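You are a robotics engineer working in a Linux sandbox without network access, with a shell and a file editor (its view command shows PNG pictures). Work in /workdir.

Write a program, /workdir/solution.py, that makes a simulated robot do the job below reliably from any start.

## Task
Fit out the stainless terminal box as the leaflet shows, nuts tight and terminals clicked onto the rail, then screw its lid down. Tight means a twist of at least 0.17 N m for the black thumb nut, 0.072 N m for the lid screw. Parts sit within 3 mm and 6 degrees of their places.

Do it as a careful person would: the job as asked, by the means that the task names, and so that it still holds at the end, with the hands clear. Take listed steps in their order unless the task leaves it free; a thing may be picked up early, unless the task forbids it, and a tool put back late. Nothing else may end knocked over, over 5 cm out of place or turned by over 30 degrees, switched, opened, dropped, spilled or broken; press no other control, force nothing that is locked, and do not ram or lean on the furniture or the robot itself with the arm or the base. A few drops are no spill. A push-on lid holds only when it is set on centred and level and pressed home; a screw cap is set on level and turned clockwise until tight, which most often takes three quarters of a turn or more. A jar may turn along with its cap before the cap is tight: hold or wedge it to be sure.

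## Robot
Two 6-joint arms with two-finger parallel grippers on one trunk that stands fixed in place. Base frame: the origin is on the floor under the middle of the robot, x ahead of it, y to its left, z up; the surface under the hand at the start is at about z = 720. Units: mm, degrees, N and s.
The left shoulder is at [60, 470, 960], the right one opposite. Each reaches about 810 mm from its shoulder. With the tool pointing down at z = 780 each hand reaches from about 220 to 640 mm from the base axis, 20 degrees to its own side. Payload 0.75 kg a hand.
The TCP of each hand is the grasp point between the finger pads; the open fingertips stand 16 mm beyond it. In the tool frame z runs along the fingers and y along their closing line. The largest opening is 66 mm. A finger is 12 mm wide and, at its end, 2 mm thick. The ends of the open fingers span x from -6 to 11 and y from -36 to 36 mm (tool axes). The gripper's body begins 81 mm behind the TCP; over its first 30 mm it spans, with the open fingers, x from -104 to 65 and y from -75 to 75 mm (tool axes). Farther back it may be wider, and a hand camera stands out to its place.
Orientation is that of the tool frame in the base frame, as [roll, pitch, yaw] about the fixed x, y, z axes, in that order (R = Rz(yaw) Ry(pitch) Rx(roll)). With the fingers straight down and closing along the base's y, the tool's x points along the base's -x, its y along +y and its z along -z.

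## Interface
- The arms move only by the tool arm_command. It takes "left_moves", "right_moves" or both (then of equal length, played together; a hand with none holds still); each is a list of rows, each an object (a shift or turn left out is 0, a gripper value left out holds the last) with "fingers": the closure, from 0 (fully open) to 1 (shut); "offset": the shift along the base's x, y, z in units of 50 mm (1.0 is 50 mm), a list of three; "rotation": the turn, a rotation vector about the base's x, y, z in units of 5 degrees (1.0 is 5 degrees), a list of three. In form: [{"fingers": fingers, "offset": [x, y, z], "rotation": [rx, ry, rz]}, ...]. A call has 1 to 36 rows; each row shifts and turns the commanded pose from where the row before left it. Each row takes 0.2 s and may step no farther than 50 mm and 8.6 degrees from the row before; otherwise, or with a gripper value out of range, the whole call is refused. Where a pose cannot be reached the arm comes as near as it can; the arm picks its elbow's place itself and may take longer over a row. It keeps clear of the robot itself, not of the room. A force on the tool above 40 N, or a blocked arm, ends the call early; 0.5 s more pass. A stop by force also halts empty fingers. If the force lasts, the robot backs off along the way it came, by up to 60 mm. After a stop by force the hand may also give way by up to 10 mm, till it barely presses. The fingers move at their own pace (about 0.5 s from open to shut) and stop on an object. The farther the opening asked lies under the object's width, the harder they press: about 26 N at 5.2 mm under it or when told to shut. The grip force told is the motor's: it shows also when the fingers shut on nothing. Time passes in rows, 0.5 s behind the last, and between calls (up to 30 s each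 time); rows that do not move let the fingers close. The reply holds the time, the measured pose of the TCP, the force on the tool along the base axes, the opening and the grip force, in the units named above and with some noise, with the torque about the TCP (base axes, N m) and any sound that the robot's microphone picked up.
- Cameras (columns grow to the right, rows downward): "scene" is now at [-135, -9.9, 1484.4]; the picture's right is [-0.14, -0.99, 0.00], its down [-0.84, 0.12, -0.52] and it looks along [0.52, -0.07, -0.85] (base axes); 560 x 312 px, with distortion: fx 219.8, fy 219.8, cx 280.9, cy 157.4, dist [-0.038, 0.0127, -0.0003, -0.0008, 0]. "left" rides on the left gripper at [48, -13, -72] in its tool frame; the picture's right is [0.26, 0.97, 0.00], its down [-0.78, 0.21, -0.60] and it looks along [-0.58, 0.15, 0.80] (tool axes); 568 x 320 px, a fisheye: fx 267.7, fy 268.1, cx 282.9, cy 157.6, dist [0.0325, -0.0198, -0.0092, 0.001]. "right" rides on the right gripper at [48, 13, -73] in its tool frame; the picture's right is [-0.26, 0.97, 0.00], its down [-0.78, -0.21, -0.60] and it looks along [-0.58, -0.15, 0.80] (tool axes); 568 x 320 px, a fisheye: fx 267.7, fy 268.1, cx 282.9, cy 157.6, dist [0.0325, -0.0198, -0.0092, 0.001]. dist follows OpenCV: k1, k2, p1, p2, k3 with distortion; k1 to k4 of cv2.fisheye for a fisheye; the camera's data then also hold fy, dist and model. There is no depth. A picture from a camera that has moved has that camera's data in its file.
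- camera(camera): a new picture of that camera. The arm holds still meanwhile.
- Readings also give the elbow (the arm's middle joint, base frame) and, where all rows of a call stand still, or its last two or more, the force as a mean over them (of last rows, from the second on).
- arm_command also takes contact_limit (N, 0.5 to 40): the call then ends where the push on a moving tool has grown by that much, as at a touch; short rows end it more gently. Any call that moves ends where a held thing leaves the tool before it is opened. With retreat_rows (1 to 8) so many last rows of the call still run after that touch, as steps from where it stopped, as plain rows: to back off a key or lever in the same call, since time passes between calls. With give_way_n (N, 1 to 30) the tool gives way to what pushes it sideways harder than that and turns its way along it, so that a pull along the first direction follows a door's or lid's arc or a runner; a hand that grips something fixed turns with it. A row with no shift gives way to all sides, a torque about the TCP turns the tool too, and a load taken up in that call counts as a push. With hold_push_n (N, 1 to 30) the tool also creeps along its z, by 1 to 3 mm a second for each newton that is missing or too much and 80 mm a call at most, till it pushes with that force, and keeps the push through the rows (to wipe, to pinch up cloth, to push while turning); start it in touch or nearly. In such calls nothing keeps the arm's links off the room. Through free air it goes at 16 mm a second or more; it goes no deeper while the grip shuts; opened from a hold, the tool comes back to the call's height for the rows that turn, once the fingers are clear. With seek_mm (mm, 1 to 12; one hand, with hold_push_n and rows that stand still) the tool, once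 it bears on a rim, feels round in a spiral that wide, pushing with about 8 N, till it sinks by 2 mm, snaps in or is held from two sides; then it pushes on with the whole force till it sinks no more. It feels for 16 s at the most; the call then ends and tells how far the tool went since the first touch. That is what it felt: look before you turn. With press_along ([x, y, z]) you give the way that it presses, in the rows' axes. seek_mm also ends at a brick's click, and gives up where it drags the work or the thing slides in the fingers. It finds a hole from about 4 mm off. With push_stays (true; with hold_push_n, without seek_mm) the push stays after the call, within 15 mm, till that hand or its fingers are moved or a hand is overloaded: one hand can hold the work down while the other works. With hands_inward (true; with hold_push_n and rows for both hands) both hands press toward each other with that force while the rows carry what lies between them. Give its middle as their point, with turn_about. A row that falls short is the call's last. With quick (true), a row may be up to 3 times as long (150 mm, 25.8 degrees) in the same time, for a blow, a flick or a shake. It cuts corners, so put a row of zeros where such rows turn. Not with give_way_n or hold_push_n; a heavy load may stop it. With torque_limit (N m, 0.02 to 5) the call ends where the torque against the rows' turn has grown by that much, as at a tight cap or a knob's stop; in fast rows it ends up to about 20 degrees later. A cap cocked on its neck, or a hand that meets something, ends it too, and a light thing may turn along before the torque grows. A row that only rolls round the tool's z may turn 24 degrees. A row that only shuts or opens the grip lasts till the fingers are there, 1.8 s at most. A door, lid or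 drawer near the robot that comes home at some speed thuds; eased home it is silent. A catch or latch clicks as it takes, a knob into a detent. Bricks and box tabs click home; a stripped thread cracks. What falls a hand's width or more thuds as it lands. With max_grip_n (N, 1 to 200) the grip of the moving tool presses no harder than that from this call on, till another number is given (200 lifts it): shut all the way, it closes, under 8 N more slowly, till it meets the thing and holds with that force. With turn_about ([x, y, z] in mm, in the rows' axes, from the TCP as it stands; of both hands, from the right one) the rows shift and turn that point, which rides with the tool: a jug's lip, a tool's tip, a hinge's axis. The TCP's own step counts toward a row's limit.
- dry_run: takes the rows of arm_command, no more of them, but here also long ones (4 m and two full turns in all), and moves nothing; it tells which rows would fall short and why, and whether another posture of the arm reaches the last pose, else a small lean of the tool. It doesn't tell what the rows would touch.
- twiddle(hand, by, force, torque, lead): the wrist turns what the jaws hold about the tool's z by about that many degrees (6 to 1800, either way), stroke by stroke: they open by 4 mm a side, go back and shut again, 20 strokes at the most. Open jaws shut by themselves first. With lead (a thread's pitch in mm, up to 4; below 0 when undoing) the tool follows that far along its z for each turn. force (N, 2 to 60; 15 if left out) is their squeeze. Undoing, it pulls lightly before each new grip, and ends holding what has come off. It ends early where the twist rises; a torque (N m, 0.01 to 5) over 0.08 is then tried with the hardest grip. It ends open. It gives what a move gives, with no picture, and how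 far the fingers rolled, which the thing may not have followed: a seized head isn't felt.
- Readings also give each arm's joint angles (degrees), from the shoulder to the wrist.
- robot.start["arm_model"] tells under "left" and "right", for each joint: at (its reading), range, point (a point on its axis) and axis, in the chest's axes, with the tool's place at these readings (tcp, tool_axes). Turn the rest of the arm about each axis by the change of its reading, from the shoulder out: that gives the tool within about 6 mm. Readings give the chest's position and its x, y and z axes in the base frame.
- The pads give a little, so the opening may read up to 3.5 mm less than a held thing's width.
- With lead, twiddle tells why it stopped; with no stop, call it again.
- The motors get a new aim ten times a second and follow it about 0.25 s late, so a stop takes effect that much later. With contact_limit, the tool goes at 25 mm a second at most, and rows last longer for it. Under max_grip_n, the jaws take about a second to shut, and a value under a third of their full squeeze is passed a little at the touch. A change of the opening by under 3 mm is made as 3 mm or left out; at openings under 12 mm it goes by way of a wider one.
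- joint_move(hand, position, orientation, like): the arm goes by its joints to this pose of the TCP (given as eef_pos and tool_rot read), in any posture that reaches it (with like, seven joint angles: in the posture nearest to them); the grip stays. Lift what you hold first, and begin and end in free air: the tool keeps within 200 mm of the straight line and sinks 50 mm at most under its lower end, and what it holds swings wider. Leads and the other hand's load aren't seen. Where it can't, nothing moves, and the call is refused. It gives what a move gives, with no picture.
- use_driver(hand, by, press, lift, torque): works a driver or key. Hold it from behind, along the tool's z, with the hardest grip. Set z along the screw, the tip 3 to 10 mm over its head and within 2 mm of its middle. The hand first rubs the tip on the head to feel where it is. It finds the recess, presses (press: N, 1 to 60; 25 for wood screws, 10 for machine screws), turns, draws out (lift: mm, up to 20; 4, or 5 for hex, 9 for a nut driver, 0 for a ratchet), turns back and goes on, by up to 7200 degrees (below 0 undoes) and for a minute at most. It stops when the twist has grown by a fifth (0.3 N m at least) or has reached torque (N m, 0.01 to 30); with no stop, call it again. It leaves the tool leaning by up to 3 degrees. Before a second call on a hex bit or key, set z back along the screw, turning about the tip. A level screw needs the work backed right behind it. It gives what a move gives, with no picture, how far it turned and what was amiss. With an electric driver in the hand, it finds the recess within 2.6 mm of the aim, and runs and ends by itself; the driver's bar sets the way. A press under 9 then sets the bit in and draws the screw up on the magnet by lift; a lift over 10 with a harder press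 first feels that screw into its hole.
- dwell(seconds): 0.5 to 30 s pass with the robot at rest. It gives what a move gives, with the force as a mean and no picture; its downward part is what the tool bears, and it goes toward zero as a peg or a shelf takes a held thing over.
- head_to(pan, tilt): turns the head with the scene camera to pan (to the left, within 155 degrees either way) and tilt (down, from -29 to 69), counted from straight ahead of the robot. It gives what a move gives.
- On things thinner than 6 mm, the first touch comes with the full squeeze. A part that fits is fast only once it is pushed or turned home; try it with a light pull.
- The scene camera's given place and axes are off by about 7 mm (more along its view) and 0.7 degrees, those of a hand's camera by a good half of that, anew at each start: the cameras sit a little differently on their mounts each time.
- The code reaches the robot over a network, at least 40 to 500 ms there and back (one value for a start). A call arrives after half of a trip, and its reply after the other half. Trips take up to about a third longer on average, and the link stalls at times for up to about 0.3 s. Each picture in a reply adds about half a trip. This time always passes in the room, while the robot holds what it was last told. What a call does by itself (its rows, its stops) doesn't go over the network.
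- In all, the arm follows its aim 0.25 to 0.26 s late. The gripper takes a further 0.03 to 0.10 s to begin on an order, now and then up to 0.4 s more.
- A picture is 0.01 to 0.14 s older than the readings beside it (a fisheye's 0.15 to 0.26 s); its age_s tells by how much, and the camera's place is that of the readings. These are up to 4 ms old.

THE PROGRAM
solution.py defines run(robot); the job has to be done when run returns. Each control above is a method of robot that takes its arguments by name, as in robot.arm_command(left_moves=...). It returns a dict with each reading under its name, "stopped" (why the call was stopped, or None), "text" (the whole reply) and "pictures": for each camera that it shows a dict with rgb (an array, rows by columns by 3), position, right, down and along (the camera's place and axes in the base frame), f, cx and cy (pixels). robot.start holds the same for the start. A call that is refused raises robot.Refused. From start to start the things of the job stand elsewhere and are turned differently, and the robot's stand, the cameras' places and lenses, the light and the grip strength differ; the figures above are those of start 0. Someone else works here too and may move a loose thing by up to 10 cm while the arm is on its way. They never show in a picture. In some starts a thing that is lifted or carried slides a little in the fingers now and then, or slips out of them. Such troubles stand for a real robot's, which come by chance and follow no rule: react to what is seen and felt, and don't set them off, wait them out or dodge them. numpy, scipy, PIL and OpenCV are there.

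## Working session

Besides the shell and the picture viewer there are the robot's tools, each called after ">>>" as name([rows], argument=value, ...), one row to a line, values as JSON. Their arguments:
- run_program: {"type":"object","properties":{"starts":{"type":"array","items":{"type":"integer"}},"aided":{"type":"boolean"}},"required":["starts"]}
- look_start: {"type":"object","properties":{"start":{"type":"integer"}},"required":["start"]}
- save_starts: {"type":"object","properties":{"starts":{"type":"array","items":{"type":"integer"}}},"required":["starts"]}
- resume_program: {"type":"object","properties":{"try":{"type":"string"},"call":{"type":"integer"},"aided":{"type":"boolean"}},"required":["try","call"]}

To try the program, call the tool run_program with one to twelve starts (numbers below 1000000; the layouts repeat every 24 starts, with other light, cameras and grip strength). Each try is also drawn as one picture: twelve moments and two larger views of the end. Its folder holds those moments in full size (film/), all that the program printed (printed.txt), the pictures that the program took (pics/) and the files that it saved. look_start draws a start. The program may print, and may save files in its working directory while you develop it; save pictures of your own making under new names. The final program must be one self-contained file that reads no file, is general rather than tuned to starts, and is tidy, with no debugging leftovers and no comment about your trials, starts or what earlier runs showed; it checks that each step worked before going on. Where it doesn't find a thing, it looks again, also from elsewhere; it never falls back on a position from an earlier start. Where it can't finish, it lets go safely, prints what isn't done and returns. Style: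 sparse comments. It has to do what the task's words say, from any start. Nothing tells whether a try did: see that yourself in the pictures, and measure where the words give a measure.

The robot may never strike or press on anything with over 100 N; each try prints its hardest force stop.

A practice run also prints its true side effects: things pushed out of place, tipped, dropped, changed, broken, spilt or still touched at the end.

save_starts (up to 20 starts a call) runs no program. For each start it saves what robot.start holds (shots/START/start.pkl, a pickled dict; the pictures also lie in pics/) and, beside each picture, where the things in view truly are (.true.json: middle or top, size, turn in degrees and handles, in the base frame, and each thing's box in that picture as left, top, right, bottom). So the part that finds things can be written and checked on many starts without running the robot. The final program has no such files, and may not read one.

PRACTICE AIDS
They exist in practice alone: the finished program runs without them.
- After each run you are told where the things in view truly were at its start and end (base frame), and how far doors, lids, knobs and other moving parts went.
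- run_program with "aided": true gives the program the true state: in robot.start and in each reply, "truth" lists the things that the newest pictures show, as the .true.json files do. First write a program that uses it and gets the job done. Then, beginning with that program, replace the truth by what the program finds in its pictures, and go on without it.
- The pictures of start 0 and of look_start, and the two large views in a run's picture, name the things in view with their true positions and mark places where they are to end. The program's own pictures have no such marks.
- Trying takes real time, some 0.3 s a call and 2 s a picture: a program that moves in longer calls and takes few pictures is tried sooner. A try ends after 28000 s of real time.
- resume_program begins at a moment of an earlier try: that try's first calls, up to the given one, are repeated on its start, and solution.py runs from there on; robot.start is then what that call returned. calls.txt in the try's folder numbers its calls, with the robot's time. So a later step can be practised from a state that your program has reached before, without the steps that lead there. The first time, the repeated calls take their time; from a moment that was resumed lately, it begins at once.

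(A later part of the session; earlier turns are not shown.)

```bash
cd /workdir && cat src/i_hand.py
```

```text
# ---------------------------------------------------------------- looking round, taking and setting down

class Handler(Bench):
    """Moves the hands over the bench."""

    def __init__(self, robot):
        super().__init__(robot)
        self.random = np.random.default_rng(0)
        self.lenses = {a: View(robot.start["pictures"][a.side], a.camera, [(finger_model(66.0), a.tool)]) for a in self.arms}
        self.open_area = {a: ~grow(view.blind, 9) & view.inside(view.grid, 16) for a, view in self.lenses.items()}

    def terrain(self, *but):
        return Terrain([t for t in self.known() if t not in but and all(t is not a.held for a in self.arms)], self.box)

    def go(self, arm, q, rest=2):
        """Takes an arm to a posture in free air, with the other one parked."""
        self.park(arm)
        arm.follow(route(self.terrain(), arm, q), rest, learn=True)
        if not arm.anchored:
            arm.anchor()

    def park(self, but=None):
        for arm in self.arms:
            if arm is not but and np.abs(arm.q - arm.home).max() > 8:
                arm.follow(route(self.terrain(), arm, arm.home), learn=True)

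    def begin(self):
        """Parks the arms and finds the box, first with the head, then with each hand."""
        for arm in self.arms:
            arm.follow(list(eased(arm.q, arm.q - (0, 9, 0, 0, 0, 0))) + list(eased(arm.q - (0, 9, 0, 0, 0, 0), arm.home)), 1)
            arm.anchor()
        for pan, tilt, widen in ((0, 52, 1), (-10, 58, 1.3), (10, 46, 1.6), (0, 60, 2)):
            self.robot.head_to(pan=pan, tilt=tilt)
            self.overview(self.robot.camera(camera="scene")["pictures"]["scene"], widen)
            if all(t.parent for t in self.fixtures):
                break
        else:
            raise Trouble("the box and its neighbours are not to be seen")
        for arm in self.arms[::-1]:
            self.calibrate(arm)

    def calibrate(self, arm):
        """Views the box from several sides, which tells how the arm's readings are off."""
        points, views, saved = apply(self.box.pose(), BOX.model.corners[:48:2]), [], None
        for _ in range(8):
            if arm.sightings >= 3:
                return
            _, q, _ = self.vantage([arm], points, 380 if arm.sightings else 430, [v.q for v in views], 0 if arm.sightings else 275, False)
            self.go(arm, q)
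            saved = saved or self.belief.save()
            views.append(self.snap(arm))
            fits = self.agreement(views, saved)
            if not all(fits):
                order = max((views[i:] + views[:i] for i in range(len(views))), key=lambda order: sum(self.agreement(order, saved)))
                fits = self.agreement(order, saved)
            arm.sightings = np.count_nonzero(fits)
            arm.moved(views[-1].q)
        if arm.sightings < 3:
            self.belief.restore(saved)
            arm.moved(views[-1].q)
            arm.sightings = 0
            raise Trouble(f"the {arm.side} camera does not make out the box")

    def agreement(self, views, saved):
        """How well the box fits in each view, taken in turn from a saved belief."""
        self.belief.restore(saved)
        fits = []
        for view in views:
            view.arm.moved(view.q)
            self.check_fingers(view)
            fits.append(track(view, self.box, BOX.model, self.screens(view, self.box), 0.47, budget=60000, keep=8) or 0)
        return fits

    def vantage(self, arms, points, reach, taken=(), height=0, occlusion=True):
        """An arm and posture from which the camera sees many of the points, and which ones."""
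        terrain, n, options = self.terrain(), 2500, []
        for arm in arms:
            R = downward(*self.random.uniform((-180, -14, -30), (180, 14, 50), (n, 3)).T)
            mark = arm.camera.local[:3, 3] + np.outer(self.random.uniform(0.6, 0.9, n) * reach, (-0.33, 0, 0.94))
            T = tools_at(points[self.random.integers(len(points), size=n)], R, mark)
            q = arm.solve(T)
            q = q[within_range(q) & (T[:, 2, 3] > TABLE + height)]
            q = q[strain(q) < 1.5]
            q = q[terrain.free(arm, q, 66, Terrain.WIDE)[0]][:400]
            eyes, lens = arm.poses(q) @ arm.camera.local, self.lenses[arm]
            Q = (points - eyes[:, None, :3, 3]) @ eyes[:, :3, :3]
            U = np.clip(lens.pixels(Q), 0, lens.size - 1).astype(int)
            far = np.linalg.norm(Q, axis=2)
            seen = self.open_area[arm][U[..., 1], U[..., 0]] & (far < reach) & (eyes[:, None, 2, 3] - points[:, 2] > 0.55 * far)
            worth = 1 / (1 + (np.abs(q - arm.q) * (2, 2, 2, 1, 1, 1)).max(1, initial=0) / 300)
            for old in taken:
                worth *= np.minimum(0.2 + np.abs(q - old).max(1, initial=0) / 70, 1)
            for i in np.argsort(-worth * seen.sum(1))[:10]:
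                for model, I in [(TRUNK, np.eye(4))] + [(t.model, inv(t.pose())) for t in self.fixtures] if occlusion else ():
                    seen[i] &= model.entry(apply(I, eyes[i, :3, 3]), (points - eyes[i, :3, 3]) @ I[:3, :3].T) > 0.99
                options.append((worth[i] * seen[i].sum(), arm, q[i], seen[i]))
        if not options:
            raise Trouble("no place to look from")
        return max(options, key=lambda o: o[0])[1:]

    def search(self, done, reach, near=None):
        """Looks over the bench, or round a place on it, until done() holds."""
        points = bench_top(self.box.pose(), 24, 8)
        points = points[(points[:, 0] > 180) & (self.terrain().above(points, 0) > -2)] + (0, 0, 3)
        weight = apply(inv(self.box.pose()), points)[:, 0] > -290
        points = points[weight if near is None else np.linalg.norm(points[:, :2] - near[:2], axis=1) < 140]
        for _ in range(30):
            if done() or len(points) < 3:
                break
            arm, q, seen = self.vantage(self.arms, points, reach)
            if seen.sum() < 3:
                break
            arm.opening = 66
            self.go(arm, q)
            self.look(arm, find=True)
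            points = points[~seen]
        return done()

    def peer(self, place, radius, done, first=()):
        """Looks at one place on the bench from a few sides, until done() holds."""
        points, taken = np.c_[circle(*place[:2], radius, 8), np.full(8, TABLE + 4)], []
        while len(taken) < 3 and not done():
            arm, q, seen = self.vantage(self.arms, points, 240 + 1.5 * radius + 30 * len(taken), taken)
            taken.append(q)
            if seen.any():
                arm.opening = 66
                self.go(arm, q)
                self.look(arm, first, find=True)
        self.hints = [h for h in self.hints if np.linalg.norm(h[1][:2] - place[:2]) > radius + 20]
        return done()

    def hover(self, terrain, arm, T, distance):
        """A posture short of a tool pose from which the way to it is straight and free."""
        for slant in (1, 0.5, 0):
            away = unit(EZ * (1 - slant) - slant * T[:3, 2])
            path = arm.solve(np.array([pose(away * d) @ T for d in np.linspace(8, distance, 6)]))
            if within_range(path, 4).all() and terrain.passable(arm, path, Terrain.TIGHT):
                return path[-1]
        return ladder(arm, arm.solve(T))[2]

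    def pick(self, thing, move):
        """Takes a part; False where it turns out to lie otherwise than was planned for."""
        arm, grasp, terrain = move.arm, move.grasp, self.terrain(thing)
        planned = thing.pose() @ move.twin @ grasp.approach
        arm.opening = grasp.opening
        q = self.hover(terrain, arm, planned, 50)
        arm.opening = 66 if terrain.free(arm, q[None], 66, Terrain.ROOMY)[0][0] else grasp.opening
        thing.failures += 1
        self.go(arm, q)
        self.look(arm, [thing], find=True)
        if thing.parent is None:
            return False
        thing.local = thing.local @ min(thing.kind.twins, key=lambda t: np.linalg.norm(gap(thing.pose() @ t @ grasp.approach, planned)))
        T = thing.pose() @ grasp.approach
        off = np.abs(gap(T, planned)).max()
        if off > 15 or off > 3 and not np.isfinite(self.terrain(thing).rate(arm, T, grasp.opening, roll=0.7)):
            return False
        arm.jaws(grasp.opening)
        way = arm.pose()[:3, 3] - T[:3, 3]
        arm.line(pose(way * 0.35) @ T, learn=True)
        arm.settle(pose(way * 0.35) @ T, 1.5, 2.5, 2, tries=3)
        if thing.kind is SCREW:
            self.straddle(arm, thing, grasp)
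        else:
            arm.line(T, 8)
            arm.settle(T, 1.3, 1.3, 2, learn=False)
        before = inv(grasp.tool) @ grasp.approach @ thing.within(arm.tool)
        arm.jaws(0)
        if not grasp.width - (5 if grasp.square else 25) < arm.width < grasp.width + 3 or arm.width < 1:
            arm.jaws(min(66, grasp.opening + 4))
            arm.line(pose(way) @ T)
            thing.loosen(spread(4, 4, 0, 0, 0, 10))
            raise Trouble(f"the fingers missed the {thing}")
        self.take(arm, thing, grasp, before)
        arm.line(shift(z=12) @ arm.pose())
        thing.failures -= 1
        return True

    def straddle(self, arm, screw, grasp):
        """Sets the fingertips on the table on both sides of a screw's head."""
        arm.line(shift(z=4) @ screw.pose() @ grasp.approach, 8)
        self.glance(arm, screw)
        T = screw.pose() @ grasp.approach
        arm.settle(shift(z=2) @ T, 0.7, 1.5, 2, learn=False)
        arm.follow([arm.toward(T, TIP, np.array([0.5, 0.5, 1, 2, 2, 2]))], 1, push=-(0.7 if grasp.square else 1.2) * EZ)
        self.glance(arm, screw)

    def glance(self, arm, thing):
        view = self.snap(arm)
        track(view, thing, thing.model, self.screens(view, thing), 0.4)

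    def take(self, arm, thing, grasp, before):
        """The fingers have centred and squared the part along their closing line."""
        thing.attach(arm.tool, spread(0.5, 10, 0.5, 10, 1.5, 10))
        thing.local = before
        if grasp.square:
            thing.pin(inv(grasp.tool), 1e3, 0.4, 1e3, 1.5, 1e3, 1.0)
        arm.held, arm.grasp, arm.load, arm.holding_width = thing, grasp, thing.kind.mass, arm.width
        thing.handled = True

    def gauge(self, arm):
        """Views a held screw against the bare mat, since it may have tilted in the fingers."""
        screw, terrain, n = arm.held, self.terrain(), 3000
        spots = bench_top(self.box.pose(), 15, 50)
        spots = spots[terrain.above(spots, 4) > -2]
        eye = arm.camera.local[:3, 3]
        mark = eye + np.outer(self.random.uniform(150, 240, n), unit(TIP - eye))
        q = arm.solve(tools_at(spots[self.random.integers(len(spots), size=n)], downward(*self.random.uniform((-180, -12, -5), (180, 12, 40), (n, 3)).T), mark))
        q = q[within_range(q)]
        q = q[terrain.free(arm, q, arm.width, Terrain.WIDE)[0]]
        if not len(q):
            raise Trouble(f"no place to view the {screw}")
        self.go(arm, q[(np.abs(q - arm.q).max(1) + 20 * strain(q)).argmin()])
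        screw.loosen(spread(1.3, 0.1, 1.3, 1, 7, 1))
        if not self.look(arm, [screw]).get(screw):
            raise Trouble(f"the {screw} lies badly in the fingers")

    def recheck(self, arm, *others):
        """Finds how the held part lies in the fingers now, since it may have slid."""
        thing = arm.held
        if arm.width < arm.holding_width - 3 and arm.width < 0.5 * arm.grasp.width:
            raise Trouble(f"the {thing} has left the fingers")
        for slide, twist in [(0.4, 1)] if thing.kind is SCREW else [(1.0, 2.5), (4, 10)]:
            thing.loosen(spread(slide, 0.1, slide, twist / 3, twist, twist / 6))
            if self.look(arm, [*others, thing]).get(thing):
                return True
        return False

    def let_go(self, arm, parent, opening):
        thing = arm.held
        thing.attach(parent, spread(0, 0))
        arm.held, arm.load = None, 0.0
        arm.jaws(opening)

    def back_off(self, arm, thing, distance=50):
        arm.line(arm.poses(self.hover(self.terrain(thing), arm, arm.pose(), distance)), rest=1)

    def set_down(self, arm, place):
        """Leaves the held part on the table."""
        thing, terrain = arm.held, self.terrain()

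        def tool():
            for local in (thing.local, inv(arm.grasp.tool)):
                T = place @ inv(local)
                T[2, 3] += TABLE - apply(T @ thing.local, thing.model.corners)[:, 2].min()
                if np.isfinite(terrain.rate(arm, shift(z=1) @ T, arm.grasp.opening)):
                    break
            return T

        for _ in range(3):
            self.go(arm, arm.solve(shift(z=30) @ tool()))
            self.recheck(arm)
            self.discover(self.view)
            terrain = self.terrain()
            if terrain.vacant(thing.kind, place[None], 0)[0]:
                break
            place = free_stage(terrain, arm, thing)
        else:
            raise Trouble(f"no room for the {thing}")
        T = tool()
        arm.line(shift(z=5) @ T)
        arm.settle(shift(z=5) @ T, 3, 3, 2, tries=2, learn=False)
        for _ in range(3):
            arm.line(shift(z=-2) @ T)
            if arm.pose()[2, 3] < T[2, 3] + 1:
                break
        self.let_go(arm, self.world, arm.grasp.opening)
        thing.loosen(spread(2, 2, 20, 30, 30, 4 if arm.grasp.square else 15))
        thing.pin(thing.kind.nearest_rest(thing.local), 1e3, 1e3, 0.15, 0.2, 0.2, 1e3)
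        self.back_off(arm, thing)
        self.look(arm, [thing], find=True)

    def locate(self, choices, count=1):
        """Makes sure that the places of so many of these parts are known."""
        def found():
            return sum(t.parent is not None for t in choices) >= count

        radius = choices[0].model.radius
        for near, reach in [(t.last_seen, 330) for t in choices if t.parent is None and t.last_seen is not None][:2] + [(None, 380), (None, 280)]:
            if found() or any(self.peer(place, radius, found) for place in self.suspects(choices[0])[:3]) or self.search(found, reach, near):
                return
        if not any(self.peer(place, radius, found) for place in self.suspects(choices[0])):
            raise Trouble(f"no {choices[0]} is to be seen")

    def fetch(self, choices, ends, grasps=None):
        """Gets one of some like parts into a hand that can bring it to one of the endings, which ends(terrain) rates."""
        for _ in range(14):
            self.locate(choices)
            terrains = {t: self.terrain(t) for t in choices if t.parent is not None}
            moves = {t: plan(terrain, self.arms, t, ends(terrain), grasps) for t, terrain in terrains.items()}
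            thing = min(moves, key=lambda t: min(moves[t].cost, 500) - 50 * t.handled + 30 * t.failures)
            move = moves[thing]
            if not np.isfinite(move.cost):
                self.free_up(thing, ends, grasps)
            elif self.pick(thing, move):
                if move.final:
                    return move
                self.set_down(move.arm, move.place)
        raise Trouble(f"no good grasp on the {thing}")

    def free_up(self, thing, ends, grasps):
        """Moves a part that cannot be taken to its goal as it lies, or one that is in its way."""
        terrain = self.terrain(thing)
        thing.failures += 1
        if self.make_room(thing, ends, grasps):
            return
        if np.isfinite(graspable(terrain, self.arms, thing.kind, thing.pose())):
            raise Trouble(f"the {thing} cannot be brought to its place")
        move = plan_skew(terrain, self.arms, thing, self.random) if thing.kind.mass < 0.05 else None
        if move and np.isfinite(move.cost):
            if self.pick(thing, move):
                self.set_down(move.arm, move.place)
        elif thing.kind in (NUT, SCREW):
            self.sweep(thing, terrain)
        else:
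            self.drag(thing)
        thing.failures = 0

    def make_room(self, thing, ends, grasps):
        others = [t for t in self.parts if t.parent is self.world and t is not thing and t.kind is not SCREW]
        for other in sorted(others, key=lambda t: np.linalg.norm(t.middle() - thing.middle()))[:5]:
            terrain = self.terrain(thing, other)
            move = plan(terrain, self.arms, thing, ends(terrain), grasps)
            if np.isfinite(move.cost) and self.put_aside(other, [thing.pose()] + [move.place] * (not move.final), thing.model.radius):
                return True
        return False

    def put_aside(self, thing, poses, radius):
        """Carries a part away from some places, if it can."""
        terrain = self.terrain(thing)
        stages = terrain.stages(thing.kind, 30, 40)
        for T in poses:
            stages = stages[np.linalg.norm(stages[:, :3, 3] - T[:3, 3], axis=1) > (radius + thing.model.radius) / 2 + 70]
        move = plan(terrain, self.arms, thing, endings(terrain, self.arms, thing.kind, stages)) if len(stages) else None
        if move is None or not np.isfinite(move.cost):
            return False
        if self.pick(thing, move):
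            self.set_down(move.arm, stages[move.place] if move.final else move.place)
        return True

    def sweep(self, thing, later):
        """Pushes a small part out of a tight place with a terminal that is held on end."""
        brooms, terrain, middle = [t for t in self.terminals if not t.fitted], self.terrain(thing), thing.middle()
        sweeps = plan_sweeps(terrain, later, self.arms, thing) if brooms else []
        ends = np.array([cost + rating(terrain, self.arms, np.array([pose(way * f) @ T for f in np.linspace(0, 1, 5)]), SWEEPING, spare=0).max(0)
                         for cost, T, way in sweeps])
        if not np.isfinite(ends).any():
            near = [t for t in self.parts if t.parent is self.world and t is not thing and t.kind is not SCREW and np.linalg.norm(t.middle() - middle) < 200]
            if not any(self.put_aside(t, [thing.pose()], 250) for t in sorted(near, key=lambda t: np.linalg.norm(t.middle() - middle))):
                raise Trouble(f"the {thing} is out of reach")
            return
        move = self.fetch([t for t in brooms if t.parent] or brooms, lambda _: ends, SWEEPING)
        arm, (_, start, way) = move.arm, sweeps[move.place]
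        self.go(arm, arm.solve(shift(z=35) @ start @ inv(arm.held.local)))
        self.recheck(arm, thing)
        if thing.parent and np.linalg.norm(thing.middle() - middle) < 10:
            T = pose(thing.middle() - middle) @ start @ inv(arm.held.local)
            T[2, 3] += TABLE - apply(T @ arm.held.local, TERMINAL.model.corners)[:, 2].min()
            self.slide(arm, T, way, 1.0)
            thing.local = pose(way) @ thing.local
            thing.forget()
            self.lift_clear(arm)
        self.set_down(arm, free_stage(self.terrain(), arm, arm.held))

    def slide(self, arm, T, way, press):
        """Comes down to a tool pose and goes along the table from there, pressing down."""
        arm.line(shift(z=4) @ T, learn=True)
        arm.settle(shift(z=4) @ T, 2, 2, 3, tries=2, learn=False)
        path = arm.solve(np.array([pose(way * f) @ T for f in np.r_[0, 0, 0, np.linspace(0, 1, 14 + int(np.linalg.norm(way) / 20))]]))
        arm.follow(path, 2, push=press * (np.outer(np.arange(len(path)) > 3, unit(way) / 2) - EZ))
        arm.follow([arm.q], 1)

    def drag(self, thing):
        terrain, middle = self.terrain(thing), thing.middle()
        cost, arm, T, way = plan_drag(terrain, self.arms, thing, self.random)
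        if not np.isfinite(cost):
            raise Trouble(f"the {thing} is out of reach")
        arm.jaws(0)
        self.go(arm, self.hover(terrain, arm, T, 35))
        self.look(arm, [thing])
        if thing.parent is None or np.linalg.norm(thing.middle() - middle) > 12:
            return
        self.slide(arm, pose(thing.middle() - middle) @ T, way, 4.0)
        thing.local = pose(way) @ thing.local
        self.back_off(arm, thing)
        thing.forget()

    def lift_clear(self, arm):
        arm.follow(climb(ladder(arm, arm.q)[:3]), 1)
        arm.anchor()

    def recover(self):
        """After trouble: brings the hands into free air and empties them."""
        for arm in self.arms:
            thing = arm.held
            if thing is None and arm.width < 60 and arm.opening < 3:
                arm.jaws(min(66, arm.width + 8))
            if not self.terrain().passable(arm, [arm.q], Terrain.WIDE) or not arm.anchored:
                self.lift_clear(arm)
            if thing is None:
                continue
            arm.jaws(0)
            if arm.width < max(0.5 * arm.grasp.width, arm.holding_width - 8):
                thing.forget()
                arm.held, arm.load = None, 0.0
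                arm.jaws(66)
            else:
                self.set_down(arm, free_stage(self.terrain(), arm, thing))
```

```bash
cd /workdir && cat src/j_job.py; cat harness.py
```

```text
# ---------------------------------------------------------------- fitting the parts

class Seat:
    """Where a part belongs in a frame; it is let go at `release` and first meets its mate `entry` above that."""

    def __init__(self, frame, local, entry, clear, release=np.eye(4)):
        self.frame, self.local, self.entry, self.clear, self.release = frame, local, entry, clear, release

    def pose(self):
        return self.frame.pose() @ self.local @ self.release


class Job(Handler):
    def aim(self, arm, seat, height=0.0, aside=np.zeros(6)):
        return nudge(shift(z=height) @ seat.pose() @ arm.twin, aside) @ inv(arm.held.local)

    def height(self, thing, seat):
        return thing.pose()[2, 3] - seat.pose()[2, 3]

    def offer(self, choices, seat, spare=11):
        """Brings a part to just above where it meets its mate."""
        kind = choices[0].kind
        move = self.fetch(choices, lambda terrain: endings(terrain, self.arms, kind, seat.pose() @ np.array(kind.twins), spare))
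        arm = move.arm
        arm.twin, arm.sounds = kind.twins[move.place], ""
        if arm.held.kind is SCREW:
            self.gauge(arm)
        self.go(arm, arm.solve(self.aim(arm, seat, seat.clear)))
        self.recheck(arm, self.box)
        return arm

    def steer(self, arm, seat, height, aside=np.zeros(6), across=0.7, **options):
        thing = arm.held
        angle = np.clip(40 / thing.model.radius, 0.35, 2.0)
        return arm.settle(self.aim(arm, seat, height, aside), across, 2.0, (max(angle, 1), max(angle, 1), angle), thing.local[:3, 3], **options)

    def line_up(self, arm, seat, aside=np.zeros(6)):
        arm.line(self.aim(arm, seat, seat.entry + 6, aside), 10, learn=True)
        self.steer(arm, seat, seat.entry + 5, aside, 1.5, tries=2)
        self.recheck(arm, self.box)
        self.steer(arm, seat, seat.entry + 4, aside, learn=False)

    def wiggle(self, arm, seat, radius, press, turns=3, aside=np.zeros(6)):
        """Presses lightly and circles, so that a part on the rim of its hole drops in."""
        thing = arm.held
        height, f = self.height(thing, seat), np.linspace(0, 1, 8 * turns + 1)[1:]
        r, a = radius * np.minimum(1.2 * f, 9 - 9 * f), 2 * np.pi * turns * f
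        yaw = np.degrees(r / thing.model.radius) * np.sin(1.6 * a) * (thing.model.radius > 40)
        path = [self.aim(arm, seat, height, d + aside) for d in np.c_[r * np.cos(a), r * np.sin(a), np.zeros((len(f), 3)), yaw]]
        arm.follow(arm.solve(np.array(path)), push=-press * EZ)

    def lower(self, arm, seat, to, step=6, aside=np.zeros(6), pushes=(0, 1.2, 2.5)):
        """Goes down by steps, pushing a little where it sticks, and tells whether the part got so far."""
        thing, stuck = arm.held, 0
        for _ in range(20):
            before = self.height(thing, seat)
            if before < to + 0.7 or stuck == len(pushes):
                break
            goal = max(to - 1.5, before - step)
            q = arm.toward(self.aim(arm, seat, goal, aside), thing.local[:3, 3], np.array([0.7, 0.7, 1, 1, 1, 0.5]))
            arm.follow(np.linspace(arm.q, q, 3)[1:], push=np.outer((0.5, 1), -pushes[stuck] * EZ))
            stuck = stuck + 1 if before - self.height(thing, seat) < 0.25 * (before - goal) else 0
        return self.height(thing, seat) < to + 0.7

    def work_down(self, arm, seat, to, radii, aside=np.zeros(6), slack=0.7):
        """Lowers the held part, with a wiggle wherever it is held up."""
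        for radius in (*radii, None):
            self.lower(arm, seat, to, aside=aside)
            if self.height(arm.held, seat) < to + slack or arm.snapped():
                return True
            if radius:
                self.wiggle(arm, seat, radius, 1.0 if arm.held.kind is SCREW else 2.0, 2 + (radius > 3), aside)
        return False

    def dab(self, arm, seat, count):
        """Sets a thin part down at places round its hole, without dragging it, until it sinks in."""
        inward = 0.6 * unit((arm.shoulder - seat.pose()[:3, 3]) * (1, 1, 0))
        for n in range(count):
            aside = np.r_[inward[:2] + (n > 0) * self.random.normal(0, 0.7, 2), 0, 0, 0, 0]
            if n:
                self.steer(arm, seat, seat.entry + 3, aside, 0.5, tries=2, learn=False)
            if self.lower(arm, seat, seat.entry - 3.5, aside=aside, pushes=(0,)):
                return True
        return False

    def insert(self, arm, seat, to, slack=2.0, aside=np.zeros(6), radii=(2.5, 4.5), tries=3, dabs=0):
        """Gets the held part past the rim of its mate and down to a height."""
        for _ in range(tries):
            self.line_up(arm, seat, aside)
            entered = self.dab(arm, seat, dabs) or self.work_down(arm, seat, max(to, seat.entry - 3.5), radii, aside)
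            if entered and self.work_down(arm, seat, to, (1.5, 3), aside, slack):
                return
        arm.held.failures += 1
        raise Trouble(f"the {arm.held} does not go in")

    def press(self, arm, forces):
        """Presses the held part down ever harder until it snaps in."""
        q = arm.q
        for force in forces:
            arm.follow([q] * 3, 1, push=np.outer((force - 4, force - 2, force), -EZ))
            if arm.snapped():
                break
        arm.follow([arm.q] * 2, 1, push=np.outer((force / 2, 0.5), -EZ))

    def leave(self, arm, seat, opening, exact=0.7):
        thing = arm.held
        self.let_go(arm, seat.frame, opening)
        thing.local = thing.local @ inv(arm.twin)
        thing.loosen(spread(1, 1, 20, 10, 10, 2))
        thing.pin(seat.local, exact, exact, 1.5, 1, 1, exact)
        thing.fitted = True
        self.back_off(arm, thing)
        return thing

    def check(self, arm, thing, seat):
        """Looks whether the part lies in its seat; if it lies elsewhere, it counts as loose again."""
        thing.loosen(spread(1, 1, 1.5, *[60 / thing.model.radius] * 3))
        taken = []
        while not self.look(arm, [self.box, thing]).get(thing) and len(taken) < 3:
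            _, q, _ = self.vantage([arm], apply(thing.pose(), thing.model.corners), 300 + thing.model.radius, taken)
            self.go(arm, q)
            taken.append(q)
            thing.loosen(spread(1.5, 1.5, 2, *[100 / thing.model.radius] * 3))
        off = gap(thing.within(seat.frame), seat.local)
        if np.linalg.norm(off[:3]) > 3.5 or np.linalg.norm(off[3:]) > 6:
            thing.fitted = False
            raise Trouble(f"the {thing} does not lie in its place")

    def loose(self, things, colour=None):
        return [t for t in things if not t.fitted and colour in (None, t.colour)]

    def fit_plate(self):
        seat = Seat(self.box, shift(z=POST_TOP), 9, 60, shift(z=13) @ spin(x=5))
        arm = self.offer([self.plate], seat, 5)
        self.insert(arm, seat, -3, 7)
        self.check(arm, self.leave(arm, seat, 17), seat)

    def fit_rail(self):
        seat = Seat(self.box, shift(z=PLATE_TOP), STUD_TOP - PLATE_TOP, 45)
        arm = self.offer([self.rail], seat)
        self.insert(arm, seat, 0)
        self.press(arm, (6, 10))
        self.check(arm, self.leave(arm, seat, 43), seat)

    def start_nut(self, stud):
        seat = Seat(self.box, shift(*stud, RAIL_FLOOR), STUD_TOP - RAIL_FLOOR - 6.5, 34, shift(z=6.5))
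        arm = self.offer(self.loose(self.nuts), seat, 7)
        self.insert(arm, seat, 0, 3)
        self.leave(arm, seat, 31, 0.3)

    def fit_terminal(self, place):
        seat = Seat(self.box, shift(ROW_PITCH * (place - 4), 0, RAIL_TOP - 5), 5, 43)
        arm = self.offer(self.loose(self.terminals, ROW[place]), seat)
        aside = np.r_[4.5 * self.box.pose()[:3, 0], 0, 0, 0]
        self.steer(arm, seat, seat.clear - 4, aside, 1.5)
        self.insert(arm, seat, 0.5, 1.8, aside, (2, 3))
        for _ in range(4):
            self.steer(arm, seat, self.height(arm.held, seat), -0.1 * aside, 0.8, tries=2, learn=False, push=-EZ)
            self.recheck(arm, self.box)
            off = gap(arm.held.within(self.box), seat.local @ arm.twin)
            if np.linalg.norm(off[:2]) < 1.8 or arm.snapped():
                break
        if np.linalg.norm(off[:2]) < 2.7 and not arm.snapped():
            self.press(arm, (10, 14, 18, 23))
        if not arm.snapped():
            raise Trouble(f"the {arm.held} does not click onto the rail")
        self.look(arm, [self.box, self.leave(arm, seat, 59)])

    def fit_entry(self, x):
        seat = Seat(self.box, shift(x, -76.25, NOTCH_FLOOR), BOX_TOP - NOTCH_FLOOR, 48)
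        arm = self.offer(self.loose(self.entries), seat)
        self.insert(arm, seat, 0)
        self.press(arm, (8, 14))
        self.check(arm, self.leave(arm, seat, 38), seat)

    def fit_lid(self):
        seat = Seat(self.box, shift(z=LID_SEAT), 7.5, 30)
        arm = self.offer([self.lid], seat)
        self.insert(arm, seat, 0)
        self.press(arm, (6, 12))
        self.check(arm, self.leave(arm, seat, arm.grasp.opening), seat)

    def start_screw(self, hole):
        seat = Seat(self.lid, shift(*hole, LID_THICKNESS), 11.5, 26, shift(z=6))
        arm = self.offer(self.loose(self.screws), seat)
        self.insert(arm, seat, 0, 2.5, radii=(2, 3.5), tries=4, dabs=3)
        if not self.recheck(arm, self.lid):
            raise Trouble(f"the {arm.held} has tipped over")
        self.leave(arm, seat, 15, 0.3)

    def fastener(self, frame, local):
        """The nut or screw that was put at this place, if any."""
        place = (frame.pose() @ local)[:3, 3]
        return next((t for t in self.nuts + self.screws if t.fitted and np.linalg.norm(t.pose()[:3, 3] - place) < 20), None)

    def stroke(self, arm, path, bear, twist):
        """Grips, turns and lets go; tells whether the fingers held something, and whether it resisted with the twist."""
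        opening, tight = arm.opening, False
        try:
            if twist:
                arm.follow(path[[0] * bear + [0]], 1, push=-1.5 * EZ, jaws=(bear, 0))
                arm.follow(path[1:], push=-1.5 * EZ, torque_limit=twist)
            else:
                arm.follow(np.r_[path[[0] * bear], path[1:]], push=-1.5 * EZ, jaws=(bear, 0))
        except Trouble as trouble:
            if not twist or "torque" not in str(trouble):
                raise
            tight = True
        gripped = arm.width > 0.8 * (opening - 7)
        if tight:
            arm.jaws(opening)
            arm.anchor()
        back = np.r_[[arm.q], path[np.abs(path - arm.q).sum(1).argmin()::-1]]
        arm.follow(back, 1, push=0.7 * EZ * (bear > 0), learn=not bear, jaws=(1, opening))
        return gripped, tight and gripped

    def screw_down(self, frame, local, grasps, turns, twist, bear):
        """Turns a nut or screw clockwise, stroke by stroke, until it resists with this much twist."""
        thing = self.fastener(frame, local)
        terrain, opening = self.terrain(thing), grasps[0].width + 7
        cost, arm, grasp, first, last = best_stroke(terrain, self.arms, frame.pose() @ local, grasps, opening)
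        if not np.isfinite(cost):
            raise Trouble(f"no room to turn the {thing}")
        span = first - last

        def tools():
            return np.array([frame.pose() @ local @ spin(z=a) @ grasp.tool for a in np.linspace(first, last, int(span / 7.6) + 2)])

        arm.opening = opening
        self.go(arm, self.hover(terrain, arm, tools()[0], 30))
        self.look(arm, [self.box, frame])
        arm.line(shift(z=5) @ tools()[0], learn=True)
        stops = misses = 0
        while stops < len(twist) and misses < 4 and thing.turned * (1 - 6 / span) < 360 * (turns + 3):
            arm.settle(shift(z=bear / 2) @ tools()[0], 1.6, 1.5, 2.5, tries=3, learn=not bear)
            gripped, tight = self.stroke(arm, arm.solve(tools()), bear, twist[stops] * (thing.turned + span > 360 * turns))
            thing.turned, stops, misses = thing.turned + span * gripped, stops + tight, misses + (not gripped)
            if not gripped:
                self.look(arm, [self.box, frame])
        self.back_off(arm, thing, 35)
        if misses == 4 and not thing.turned:
            thing.forget()
        if misses == 4:
            raise Trouble(f"the fingers do not get hold of the {thing}")
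        if not stops:
            print(f"A {thing} is turned in as far as the fingers can, but its twist was not felt.")

    def tighten_nut(self, stud):
        if not self.fastener(self.box, shift(*stud, RAIL_FLOOR)):
            self.start_nut(stud)
        self.screw_down(self.box, shift(*stud, RAIL_FLOOR), NUT_TURNING, 5.8, (0.15, 0.2, 0.3, 0.4), 0)

    def tighten_screw(self, hole):
        if not self.fastener(self.lid, shift(*hole, LID_THICKNESS)):
            self.start_screw(hole)
        self.screw_down(self.lid, shift(*hole, LID_THICKNESS), SCREW_TURNING, 3.3, (0.05, 0.08, 0.12, 0.16), 3)

    def free_screws(self):
        """Sweeps out the screws that will be beyond the fingers, while a terminal is left to do it with."""
        closed = copy(self.lid)
        closed.parent, closed.local = self.box, shift(z=LID_SEAT)
        for _ in range(8):
            self.locate(self.screws, len(LID_HOLES))
            for screw in [t for t in self.screws if t.parent]:
                later = Terrain([closed] + [t for t in self.fixtures + self.screws if t.parent and t is not screw], self.box)
                if graspable(later, self.arms, SCREW, screw.pose()) > 50 and plan_skew(later, self.arms, screw, self.random).cost > 24:
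                    self.sweep(screw, later)
                    break
            else:
                return

    def survey(self):
        self.begin()
        self.search(lambda: all(t.parent for t in self.parts), 380)

    def steps(self):
        yield "finding the parts", self.survey
        yield "the mounting plate", self.fit_plate
        yield "the rail", self.fit_rail
        for n, stud in enumerate(STUDS, 1):
            yield f"thumb nut {n}", partial(self.tighten_nut, stud)
        for n, colour in enumerate(ROW):
            if n == len(ROW) - 1:
                yield "freeing the lid screws", partial(self.attempt, self.free_screws, 2)
            yield f"terminal {n + 1} ({colour})", partial(self.fit_terminal, n)
        for n, x in enumerate(NOTCHES, 1):
            yield f"cable entry {n}", partial(self.fit_entry, x)
        yield "the lid", self.fit_lid
        for n, hole in enumerate(LID_HOLES, 1):
            yield f"lid screw {n}", partial(self.start_screw, hole)
        for n, hole in enumerate(LID_HOLES, 1):
            yield f"tightening lid screw {n}", partial(self.tighten_screw, hole)

    def attempt(self, step, tries=8):
        """Does a step, beginning anew after each trouble; tells whether it got done."""
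        for _ in range(tries):
            try:
                if self.box.parent:
                    self.recover()
                step()
                return True
            except (Trouble, self.robot.Refused, ValueError) as trouble:
                print(trouble)
        return False

    def work(self):
        steps = list(self.steps())
        while steps and self.attempt(steps[0][1]):
            steps.pop(0)
        if self.box.parent and not self.attempt(self.park, 3):
            for arm in self.arms:
                arm.jaws(66)
        print("Not done: " + ", ".join(name for name, _ in steps) if steps else "The box is fitted out and closed.")


def run(robot):
    Job(robot).work()
"""Development only: logging, overlays, saved states, watchdog."""
import os,sys,time,threading,pickle,io,traceback
import numpy as np, cv2
import job, dev
from job import *
T0=time.time(); LOG=None; R=None
def say(*a):
    LOG.write(f"{R.n} {R.t:.0f} "+' '.join(str(x) for x in a)+'\n'); LOG.flush()
def f1(v,n=1): return '['+' '.join(f'{x:.{n}f}' for x in np.ravel(v))+']'
class Spy:
    def __init__(s,robot,n=0): s.r=robot; s.start=robot.start; s.Refused=robot.Refused; s.n=n; s.t=0; s.rec=[]; s.pics=0; s.side=None
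    def __getattr__(s,name):
        fn=getattr(s.r,name)
        def call(**k):
            if time.time()-T0>s.limit: raise SystemExit('time limit')
            s.n+=1
            try: o=fn(**k)
            except s.Refused as e: say('REFUSED',name,str(e)[:200]); raise
            s.t=o.get('time',s.t); s.pics+=name=='camera'
            if name=='camera' and o.get('truth'):
                tr=o['truth']['things'] if isinstance(o['truth'],dict) else o['truth']
                tr=[u for u in tr if u['foot_top_z'][0]>721 and 'driver' not in u['name']]
                if tr: say('  TRUE',' | '.join(f"{u['name'][-9:]} {f1(u['centre'],0)} y{u['yaw']:.0f} t{u['tilt']}" for u in tr))
            if name!='camera':
                t=o.get('text','')
                extra=[l for l in t.split('\n') if l and not any(l.startswith(p) for p in ('time','left_','right_','chest','head','left joints','right joints')) and 'joints allow' not in l and 'stops so far' not in l]
                if extra or o.get('stopped'): say('  TEXT',name,o.get('stopped'),' / '.join(extra)[:400])
            return o
        return call
SHARED={id(v):k for k,v in vars(job).items() if isinstance(v,Kind)}
SHARED.update({id(v.model):k+'.model' for k,v in vars(job).items() if isinstance(v,Kind)})
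def dumps(b):
    f=io.BytesIO(); p=pickle.Pickler(f); p.persistent_id=lambda o:'robot' if o is b.robot else 'none' if o is getattr(b,'view',0) else SHARED.get(id(o)); 
    for v in b.lenses.values():
        for k in ('grid','blind'): v.__dict__.pop(k,None)
        v.image=v.rgb=v.source=None
    p.dump(b); return f.getvalue()
def loads(data,robot):
    u=pickle.Unpickler(io.BytesIO(data)); u.persistent_load=lambda k:robot if k=='robot' else None if k=='none' else eval(k,vars(job)); return u.load()
def save(b,tag=''):
    open(f'state_{R.n}.pkl','wb').write(dumps(b)); say('STATE',R.n,tag)
def wrap_method(cls,name,after=None,before=None):
    fn=getattr(cls,name)
    def w(self,*a,**k):
        if before: before(self,*a,**k)
        try: r=fn(self,*a,**k)
        except Trouble as e:
            if not getattr(e,'told',0): say('TROUBLE in',name,':',e); e.told=1
            raise
        if after: after(r,self,*a,**k)
        return r
    setattr(cls,name,w)
def lean(T): return f'{np.degrees(np.arcsin(T[2,0])):.0f}'
DUMPS=[0]
def install():
    study=Bench.study
    def st(b,view,first,find):
        t=time.process_time(); data=dumps(b); was={id(u) for u in b.known()}; dev.tracks()
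        r=study(b,view,first,find)
        new=[f'+{u}{f1(u.middle(),0)}' for u in b.known() if id(u) not in was]+[f'-{u}' for u in b.things if id(u) in was and u.parent is None]
        h=view.arm.held
        say(f'  look {view.arm.side[0]} {time.process_time()-t:.1f}s',dev.tracks()[:200],*new,('inhand '+f1(gap(h.local,inv(view.arm.grasp.tool)))) if h else '')
        cv2.imwrite(f'ov/{R.n:04d}.jpg',dev.draw(view,b),[cv2.IMWRITE_JPEG_QUALITY,80])
        if (ALL or not all(r.get(u) for u in first) or any(x[0]=='-' for x in new)) and DUMPS[0]<(400 if ALL else 40):
            DUMPS[0]+=1; pickle.dump((data,view.arm.side,view.source,[b.things.index(u) for u in first],find),open(f'ov/{R.n:04d}.pkl','wb'))
        return r
    Bench.study=st
    init=View.__init__
    def vi(s,picture,*a,**k): init(s,picture,*a,**k); s.source=picture if s.rgb is not None and not isinstance(s,dict) else None
    View.__init__=vi
    send=Arm.send
    def sd(a,aims,*x,**k):
        q0=a.q
        try: send(a,aims,*x,**k)
        finally: R.rec.append((R.n,a.side,q0,np.array(aims[-1]),a.q,a.sag(a.q),a.lag.copy(),a.reply[a.side+'_ft_force'],a.reply[a.side+'_torque'],a.width,a.opening,a.load,len(aims)))
    Arm.send=sd
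    wrap_method(Arm,'line',lambda r,a,T,*x,**k:say('   line',f1(gap(a.pose(),T))))
    wrap_method(Arm,'settle',lambda r,a,T,*x,**k:say('   settle',r,f1(gap(a.pose(),T))))
    wrap_method(Arm,'jaws',lambda r,a,o,**k:say(f'   jaws {o:.1f} -> {a.width} {a.reply[a.side+"_grip_force"]}N'))
    wrap_method(Handler,'go',lambda r,b,a,q,*x,**k:say('  go',a.side[0],f1(q,0),f1(gap(a.pose(),a.poses(q)))))
    wrap_method(Handler,'pick',before=lambda b,t,m:say(f' PICK {t} {f1(t.middle(),0)} {m.arm.side} cost {m.cost:.1f} lean {lean(t.pose()@m.twin@m.grasp.approach)} w {m.grasp.width:.0f} final {m.final} square {m.grasp.square}'))
    wrap_method(Handler,'set_down',before=lambda b,a,p:say(f' SET {f1(p[:3,3],0)} lean {lean(p@a.grasp.tool)}'))
    wrap_method(Job,'lower',lambda r,b,a,s,to,*x,**k:say(f'  lower to {to:.1f}: {r} h {b.height(a.held,s):.1f}',f1(gap(a.held.pose(),s.pose()@a.twin))))
    wrap_method(Job,'wiggle',lambda r,b,a,s,*x,**k:say(f'  wiggle {x}: h {b.height(a.held,s):.1f}',f1(gap(a.held.pose(),s.pose()@a.twin))))
    wrap_method(Handler,'agreement',lambda r,b,v,s:(say('  calib',v[0].arm.side,f1(r,2)),dev.tracks()))
    wrap_method(Handler,'peer',lambda r,b,p,*a:say(f' PEER {f1(p,0)} {r}'))
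    wrap_method(Handler,'glance',lambda r,b,*a:say('  glance',dev.tracks()))
    wrap_method(Handler,'sweep',lambda r,b,t,l:say(f' SWEPT {t}',t.last_seen),lambda b,t,l:say(f' SWEEP {t}',f1(t.middle(),0)))
    wrap_method(Handler,'slide',lambda r,b,a,T,w,p:say(' SLID',f1(w,0),f1(gap(a.pose(),pose(w)@T))))
    wrap_method(Job,'free_screws',lambda r,b:say('DONE free_screws',*[f1(t.middle(),0) for t in b.screws if t.parent]),lambda b:say('STEP free_screws'))
    attempt=Job.attempt
    def at(b,step,tries=8):
        def guarded():
            try: step()
            except ValueError: say('TROUBLE ValueError',traceback.format_exc()[-700:]); raise
        return attempt(b,guarded,tries)
    Job.attempt=at
    for n in ('fetch','search','calibrate','locate','recover','lift_clear'): wrap_method(Handler,n)
    for n in ('insert',): wrap_method(Job,n)
    wrap_method(Job,'press',lambda r,b,a,f:say(f'  press {f}: {a.snapped()}'))
    wrap_method(Job,'check',lambda r,b,a,t,s:say(f'  CHECK {t}',f1(gap(t.within(s.frame),s.local))))
    for n in [n for n in vars(Job) if n.startswith(('fit_','start_','tighten_'))]:
        wrap_method(Job,n,lambda r,b,*a,n=n:(say('DONE',n,*a,'lags',*[f1(u.lag[:,0],2) for u in b.arms]),save(b)),lambda b,*a,n=n:say('STEP',n,*a))
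    bs=job.best_stroke
    def bs2(*a): r=bs(*a); say(f' STROKE {r[1].side} cost {r[0]:.1f} span {r[3]-r[4]} gcost {r[2].cost} lean {lean(r[2].tool)}'); return r
    job.best_stroke=bs2
    stroke=Job.stroke
    def st2(b,arm,path,bear,twist):
        n=len(R.rec); r=stroke(b,arm,path,bear,twist); u=[x for x in R.rec[n:] if x[10]==0][-1]; T=arm.poses(u[4])
        say(f'   stroke lim {twist:.2f} {r} tw {np.dot(u[8],T[:3,2]):.3f} Mz {u[8][2]:.3f} lag6 {(u[3]-u[4])[5]:.2f} w {u[9]} at {np.abs(path-u[4]).sum(1).argmin()}/{len(path)-1} low {corner(arm,T):.1f} back {corner(arm,arm.pose()):.1f}'); return r
    Job.stroke=st2
    wrap_method(Handler,'straddle',lambda r,b,a,s,g:say(f'  STRADDLE corner {corner(a,a.pose()):.1f} screw in tool',f1(gap(s.within(a.tool),inv(g.tool)))))
    wrap_method(Handler,'gauge',lambda r,b,a:say('  GAUGE',f1(gap(a.held.local,inv(a.grasp.tool))),f'like {b.likeness(b.view,a.held)} insert lean {np.degrees(np.arcsin(a.grasp.tool[2,0])):.0f}'))
    wrap_method(Handler,'drag',lambda r,b,t:say(f' DRAGGED {t} to',f1(t.last_seen,0)),lambda b,t:say(f' DRAG {t}',f1(t.middle(),0)))
    wrap_method(Handler,'make_room',lambda r,b,t,*a:say(f' MAKE ROOM {t} {r}'))
    wrap_method(Job,'survey',lambda r,b:(say('missing',[str(u) for u in b.things if u.parent is None],dev.compare(b,dev.truth(START%24))),save(b,'surveyed')))
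def corner(a,T): return apply(T,[(x,y*a.width/2,15.3) for x in (-1.2,8.9) for y in SIGNS])[:,2].min()-720
ALL=False
def main(robot,task,limit=1500,state=None,all_looks=False):
    global LOG,R,ALL,START
    ALL=all_looks
    t=threading.Timer(limit+200,lambda:os._exit(3)); t.daemon=True; t.start()
    os.makedirs('ov',exist_ok=True); LOG=open('log.txt','w'); R=Spy(robot,int(state.split('_')[-1][:-4]) if state else 0); R.limit=limit
    install(); n=int(os.getcwd().split('start')[-1].split('_')[0]); b=None; START=n
    try:
        b=loads(open('/workdir/runs/'+state,'rb').read(),R) if state else Job(R)
        task(b,n)
    except BaseException as e:
        say(traceback.format_exc()[-1500:]); print('ENDED:',repr(e)[:200])
        if b: save(b,'at the end')
    finally:
        t.cancel(); pickle.dump(R.rec,open('rec.pkl','wb')); print(f'calls {R.n} pics {R.pics} robot {R.t:.0f}s real {time.time()-T0:.0f}s cpu {time.process_time():.0f}s')
```

```bash
cd /workdir && cat g1.py | head -70; cat mont.py; cat ed.py; cat build.sh; cat dev.py | head -60
```

```text
import glob,json,re,pickle,cv2,numpy as np,harness,job
from job import *
class Dummy: pass
def cases():
    out=[]
    for d in sorted(glob.glob('runs/01[89]_start*')):
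        L=open(d+'/log.txt').read().split('\n')
        if not any('GAUGE' in l for l in L): continue
        cams=[int(l.split()[0]) for l in open(d+'/calls.txt') if 'camera' in l]; pics=sorted((f for f in glob.glob(d+'/pics/*.png') if '/000_' not in f),key=lambda f:int(f.split('/')[-1].split('_')[0]))
        m=dict(zip(cams,pics)); states=sorted(int(f.split('_')[-1][:-4]) for f in glob.glob(d+'/state_*.pkl')); w=7.8
        for l in L:
            if 'jaws 0.0' in l: w=float(l.split('->')[1].split()[0])
            if 'GAUGE' in l:
                n=int(l.split()[0]); f=m[n]; side='left' if 'left' in f else 'right'
                st=min((s for s in states if s>=n),default=states[-1]); b=harness.loads(open(f'{d}/state_{st}.pkl','rb').read(),None)
                arm=[a for a in b.arms if a.side==side][0]; p=json.load(open(f[:-3]+'json')); p['rgb']=cv2.imread(f)[...,::-1].copy()
                old=[float(x) for x in l.split('[')[1].split(']')[0].split()]
                out.append(dict(name=f"{d[7]}{d.split('start')[1]}/{n}",p=p,cam=arm.camera.local,w=w,lean=int(l.split()[-1]),old=old,side=side))
    return out
if __name__=='__main__':
    c=cases(); pickle.dump(c,open('gauges.pkl','wb')); print(len(c),c[0]['p'].keys())
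import sys,pickle,cv2,numpy as np
def pics(log): return [(i,c,p) for i,(n,k,o) in enumerate(log) for c,p in o.get('pictures',{}).items()]
def mont(ims,cols,fn='v/a.png'):
    ims=list(ims)
    while len(ims)%cols: ims.append(np.zeros_like(ims[0]))
    cv2.imwrite(fn,np.vstack([np.hstack(ims[i:i+cols]) for i in range(0,len(ims),cols)]))
def bgr(p,flip=True):
    a=p['rgb'][...,::-1]
    return np.ascontiguousarray(a[::-1,::-1] if flip else a)
def lab(im,t):
    cv2.putText(im,str(t),(3,16),0,.55,(0,255,255),1,cv2.LINE_AA); return im
def sub(f,*pairs):
    f='/workdir/'+f; s=open(f).read()
    for a,b in zip(pairs[::2],pairs[1::2]):
        assert s.count(a)==1,(f,s.count(a),a); s=s.replace(a,b)
    open(f,'w').write(s)
def cut(f,a,b,new):
    f='/workdir/'+f; s=open(f).read(); assert s.count(a)==1,(f,s.count(a),a); i=s.index(a); j=s.index(b,i+1) if b else len(s)
    open(f,'w').write(s[:i]+new+s[j:])
cd /workdir; cat src/*.py > job.py
import pickle,time
from data import *
def draw(view,bench,z=2,flip=True):
    im=cv2.resize(view.rgb[...,::-1],None,fx=z,fy=z,interpolation=cv2.INTER_CUBIC)
    items=[(t.model,t,bench.screens(view,t)) for t in bench.known() if view.faces(t)]+[(m,f,[]) for m,f in view.screens[:1]]
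    for m,f,sc in items:
        P,D,o=edge_points(view,m,f.pose(),sc)
        for u,s in zip(view.project(apply(f.pose(),P)),o): cv2.circle(im,tuple(np.round(((u+.5)*z-.5)*16).astype(int)),8,(0,0,255) if s else (0,255,255),-1,cv2.LINE_AA,4)
    return np.ascontiguousarray(im[::-1,::-1]) if view.fisheye and flip else im
class Fake:
    def __init__(s,n): s.start=pickle.load(open(f'/workdir/shots/{n}/start.pkl','rb'))
    def camera(s,camera): return {'pictures':{camera:s.next}}
def feed(b,arm,p):
    b.robot.next=p; arm.moved(backward(shift(*-arm.shoulder)@camera_pose(p)@inv(arm.nominal_mount)))
NAME={'mounting plate':'mounting plate','terminal rail':'rail','cable entry':'cable entry','stainless lid':'lid','black thumb nut':'thumb nut','fuse terminal':'red terminal','end stop':'white terminal','stainless case':'box'}
def compare(b,tr):
    out=[]
    for t in tr:
        n=NAME.get(t['name'],t['name']); c=[u for u in b.known() if str(u)==n]
        if not c: out.append(f'MISS {n}{t["centre"]}'); continue
        u=min(c,key=lambda u:np.linalg.norm(u.middle()-t['centre'])); d=np.linalg.norm((u.middle()-t['centre']))
        if d>5: out.append(f'{n}{t["centre"]} off {d:.0f}')
    return out
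import job
FITS=[]
_obs=job.Fit.__init__
def _fit(s,view,T,points,*a,**k):
    _obs(s,view,T,points,*a,**k); FITS.append((s.quality,s.oddness,len(points[0]),s.d))
job.Fit.__init__=_fit
_track=job.track
TRACKS=[]
def _tr(view,frame,model,*a,**k):
    FITS.clear(); r=_track(view,frame,model,*a,**k)
    if FITS:
        f=max(FITS,key=lambda f:f[0]-.004*f[1]); TRACKS.append(f"{str(frame)[:5] if hasattr(frame,'kind') else 'fing'}{'' if r else '!'} {f[0]:.2f}/{f[1]:.0f}/{f[2]}")
    FITS.clear(); return r
job.track=_tr
def tracks():
    s=' '.join(TRACKS); TRACKS.clear(); return s
```

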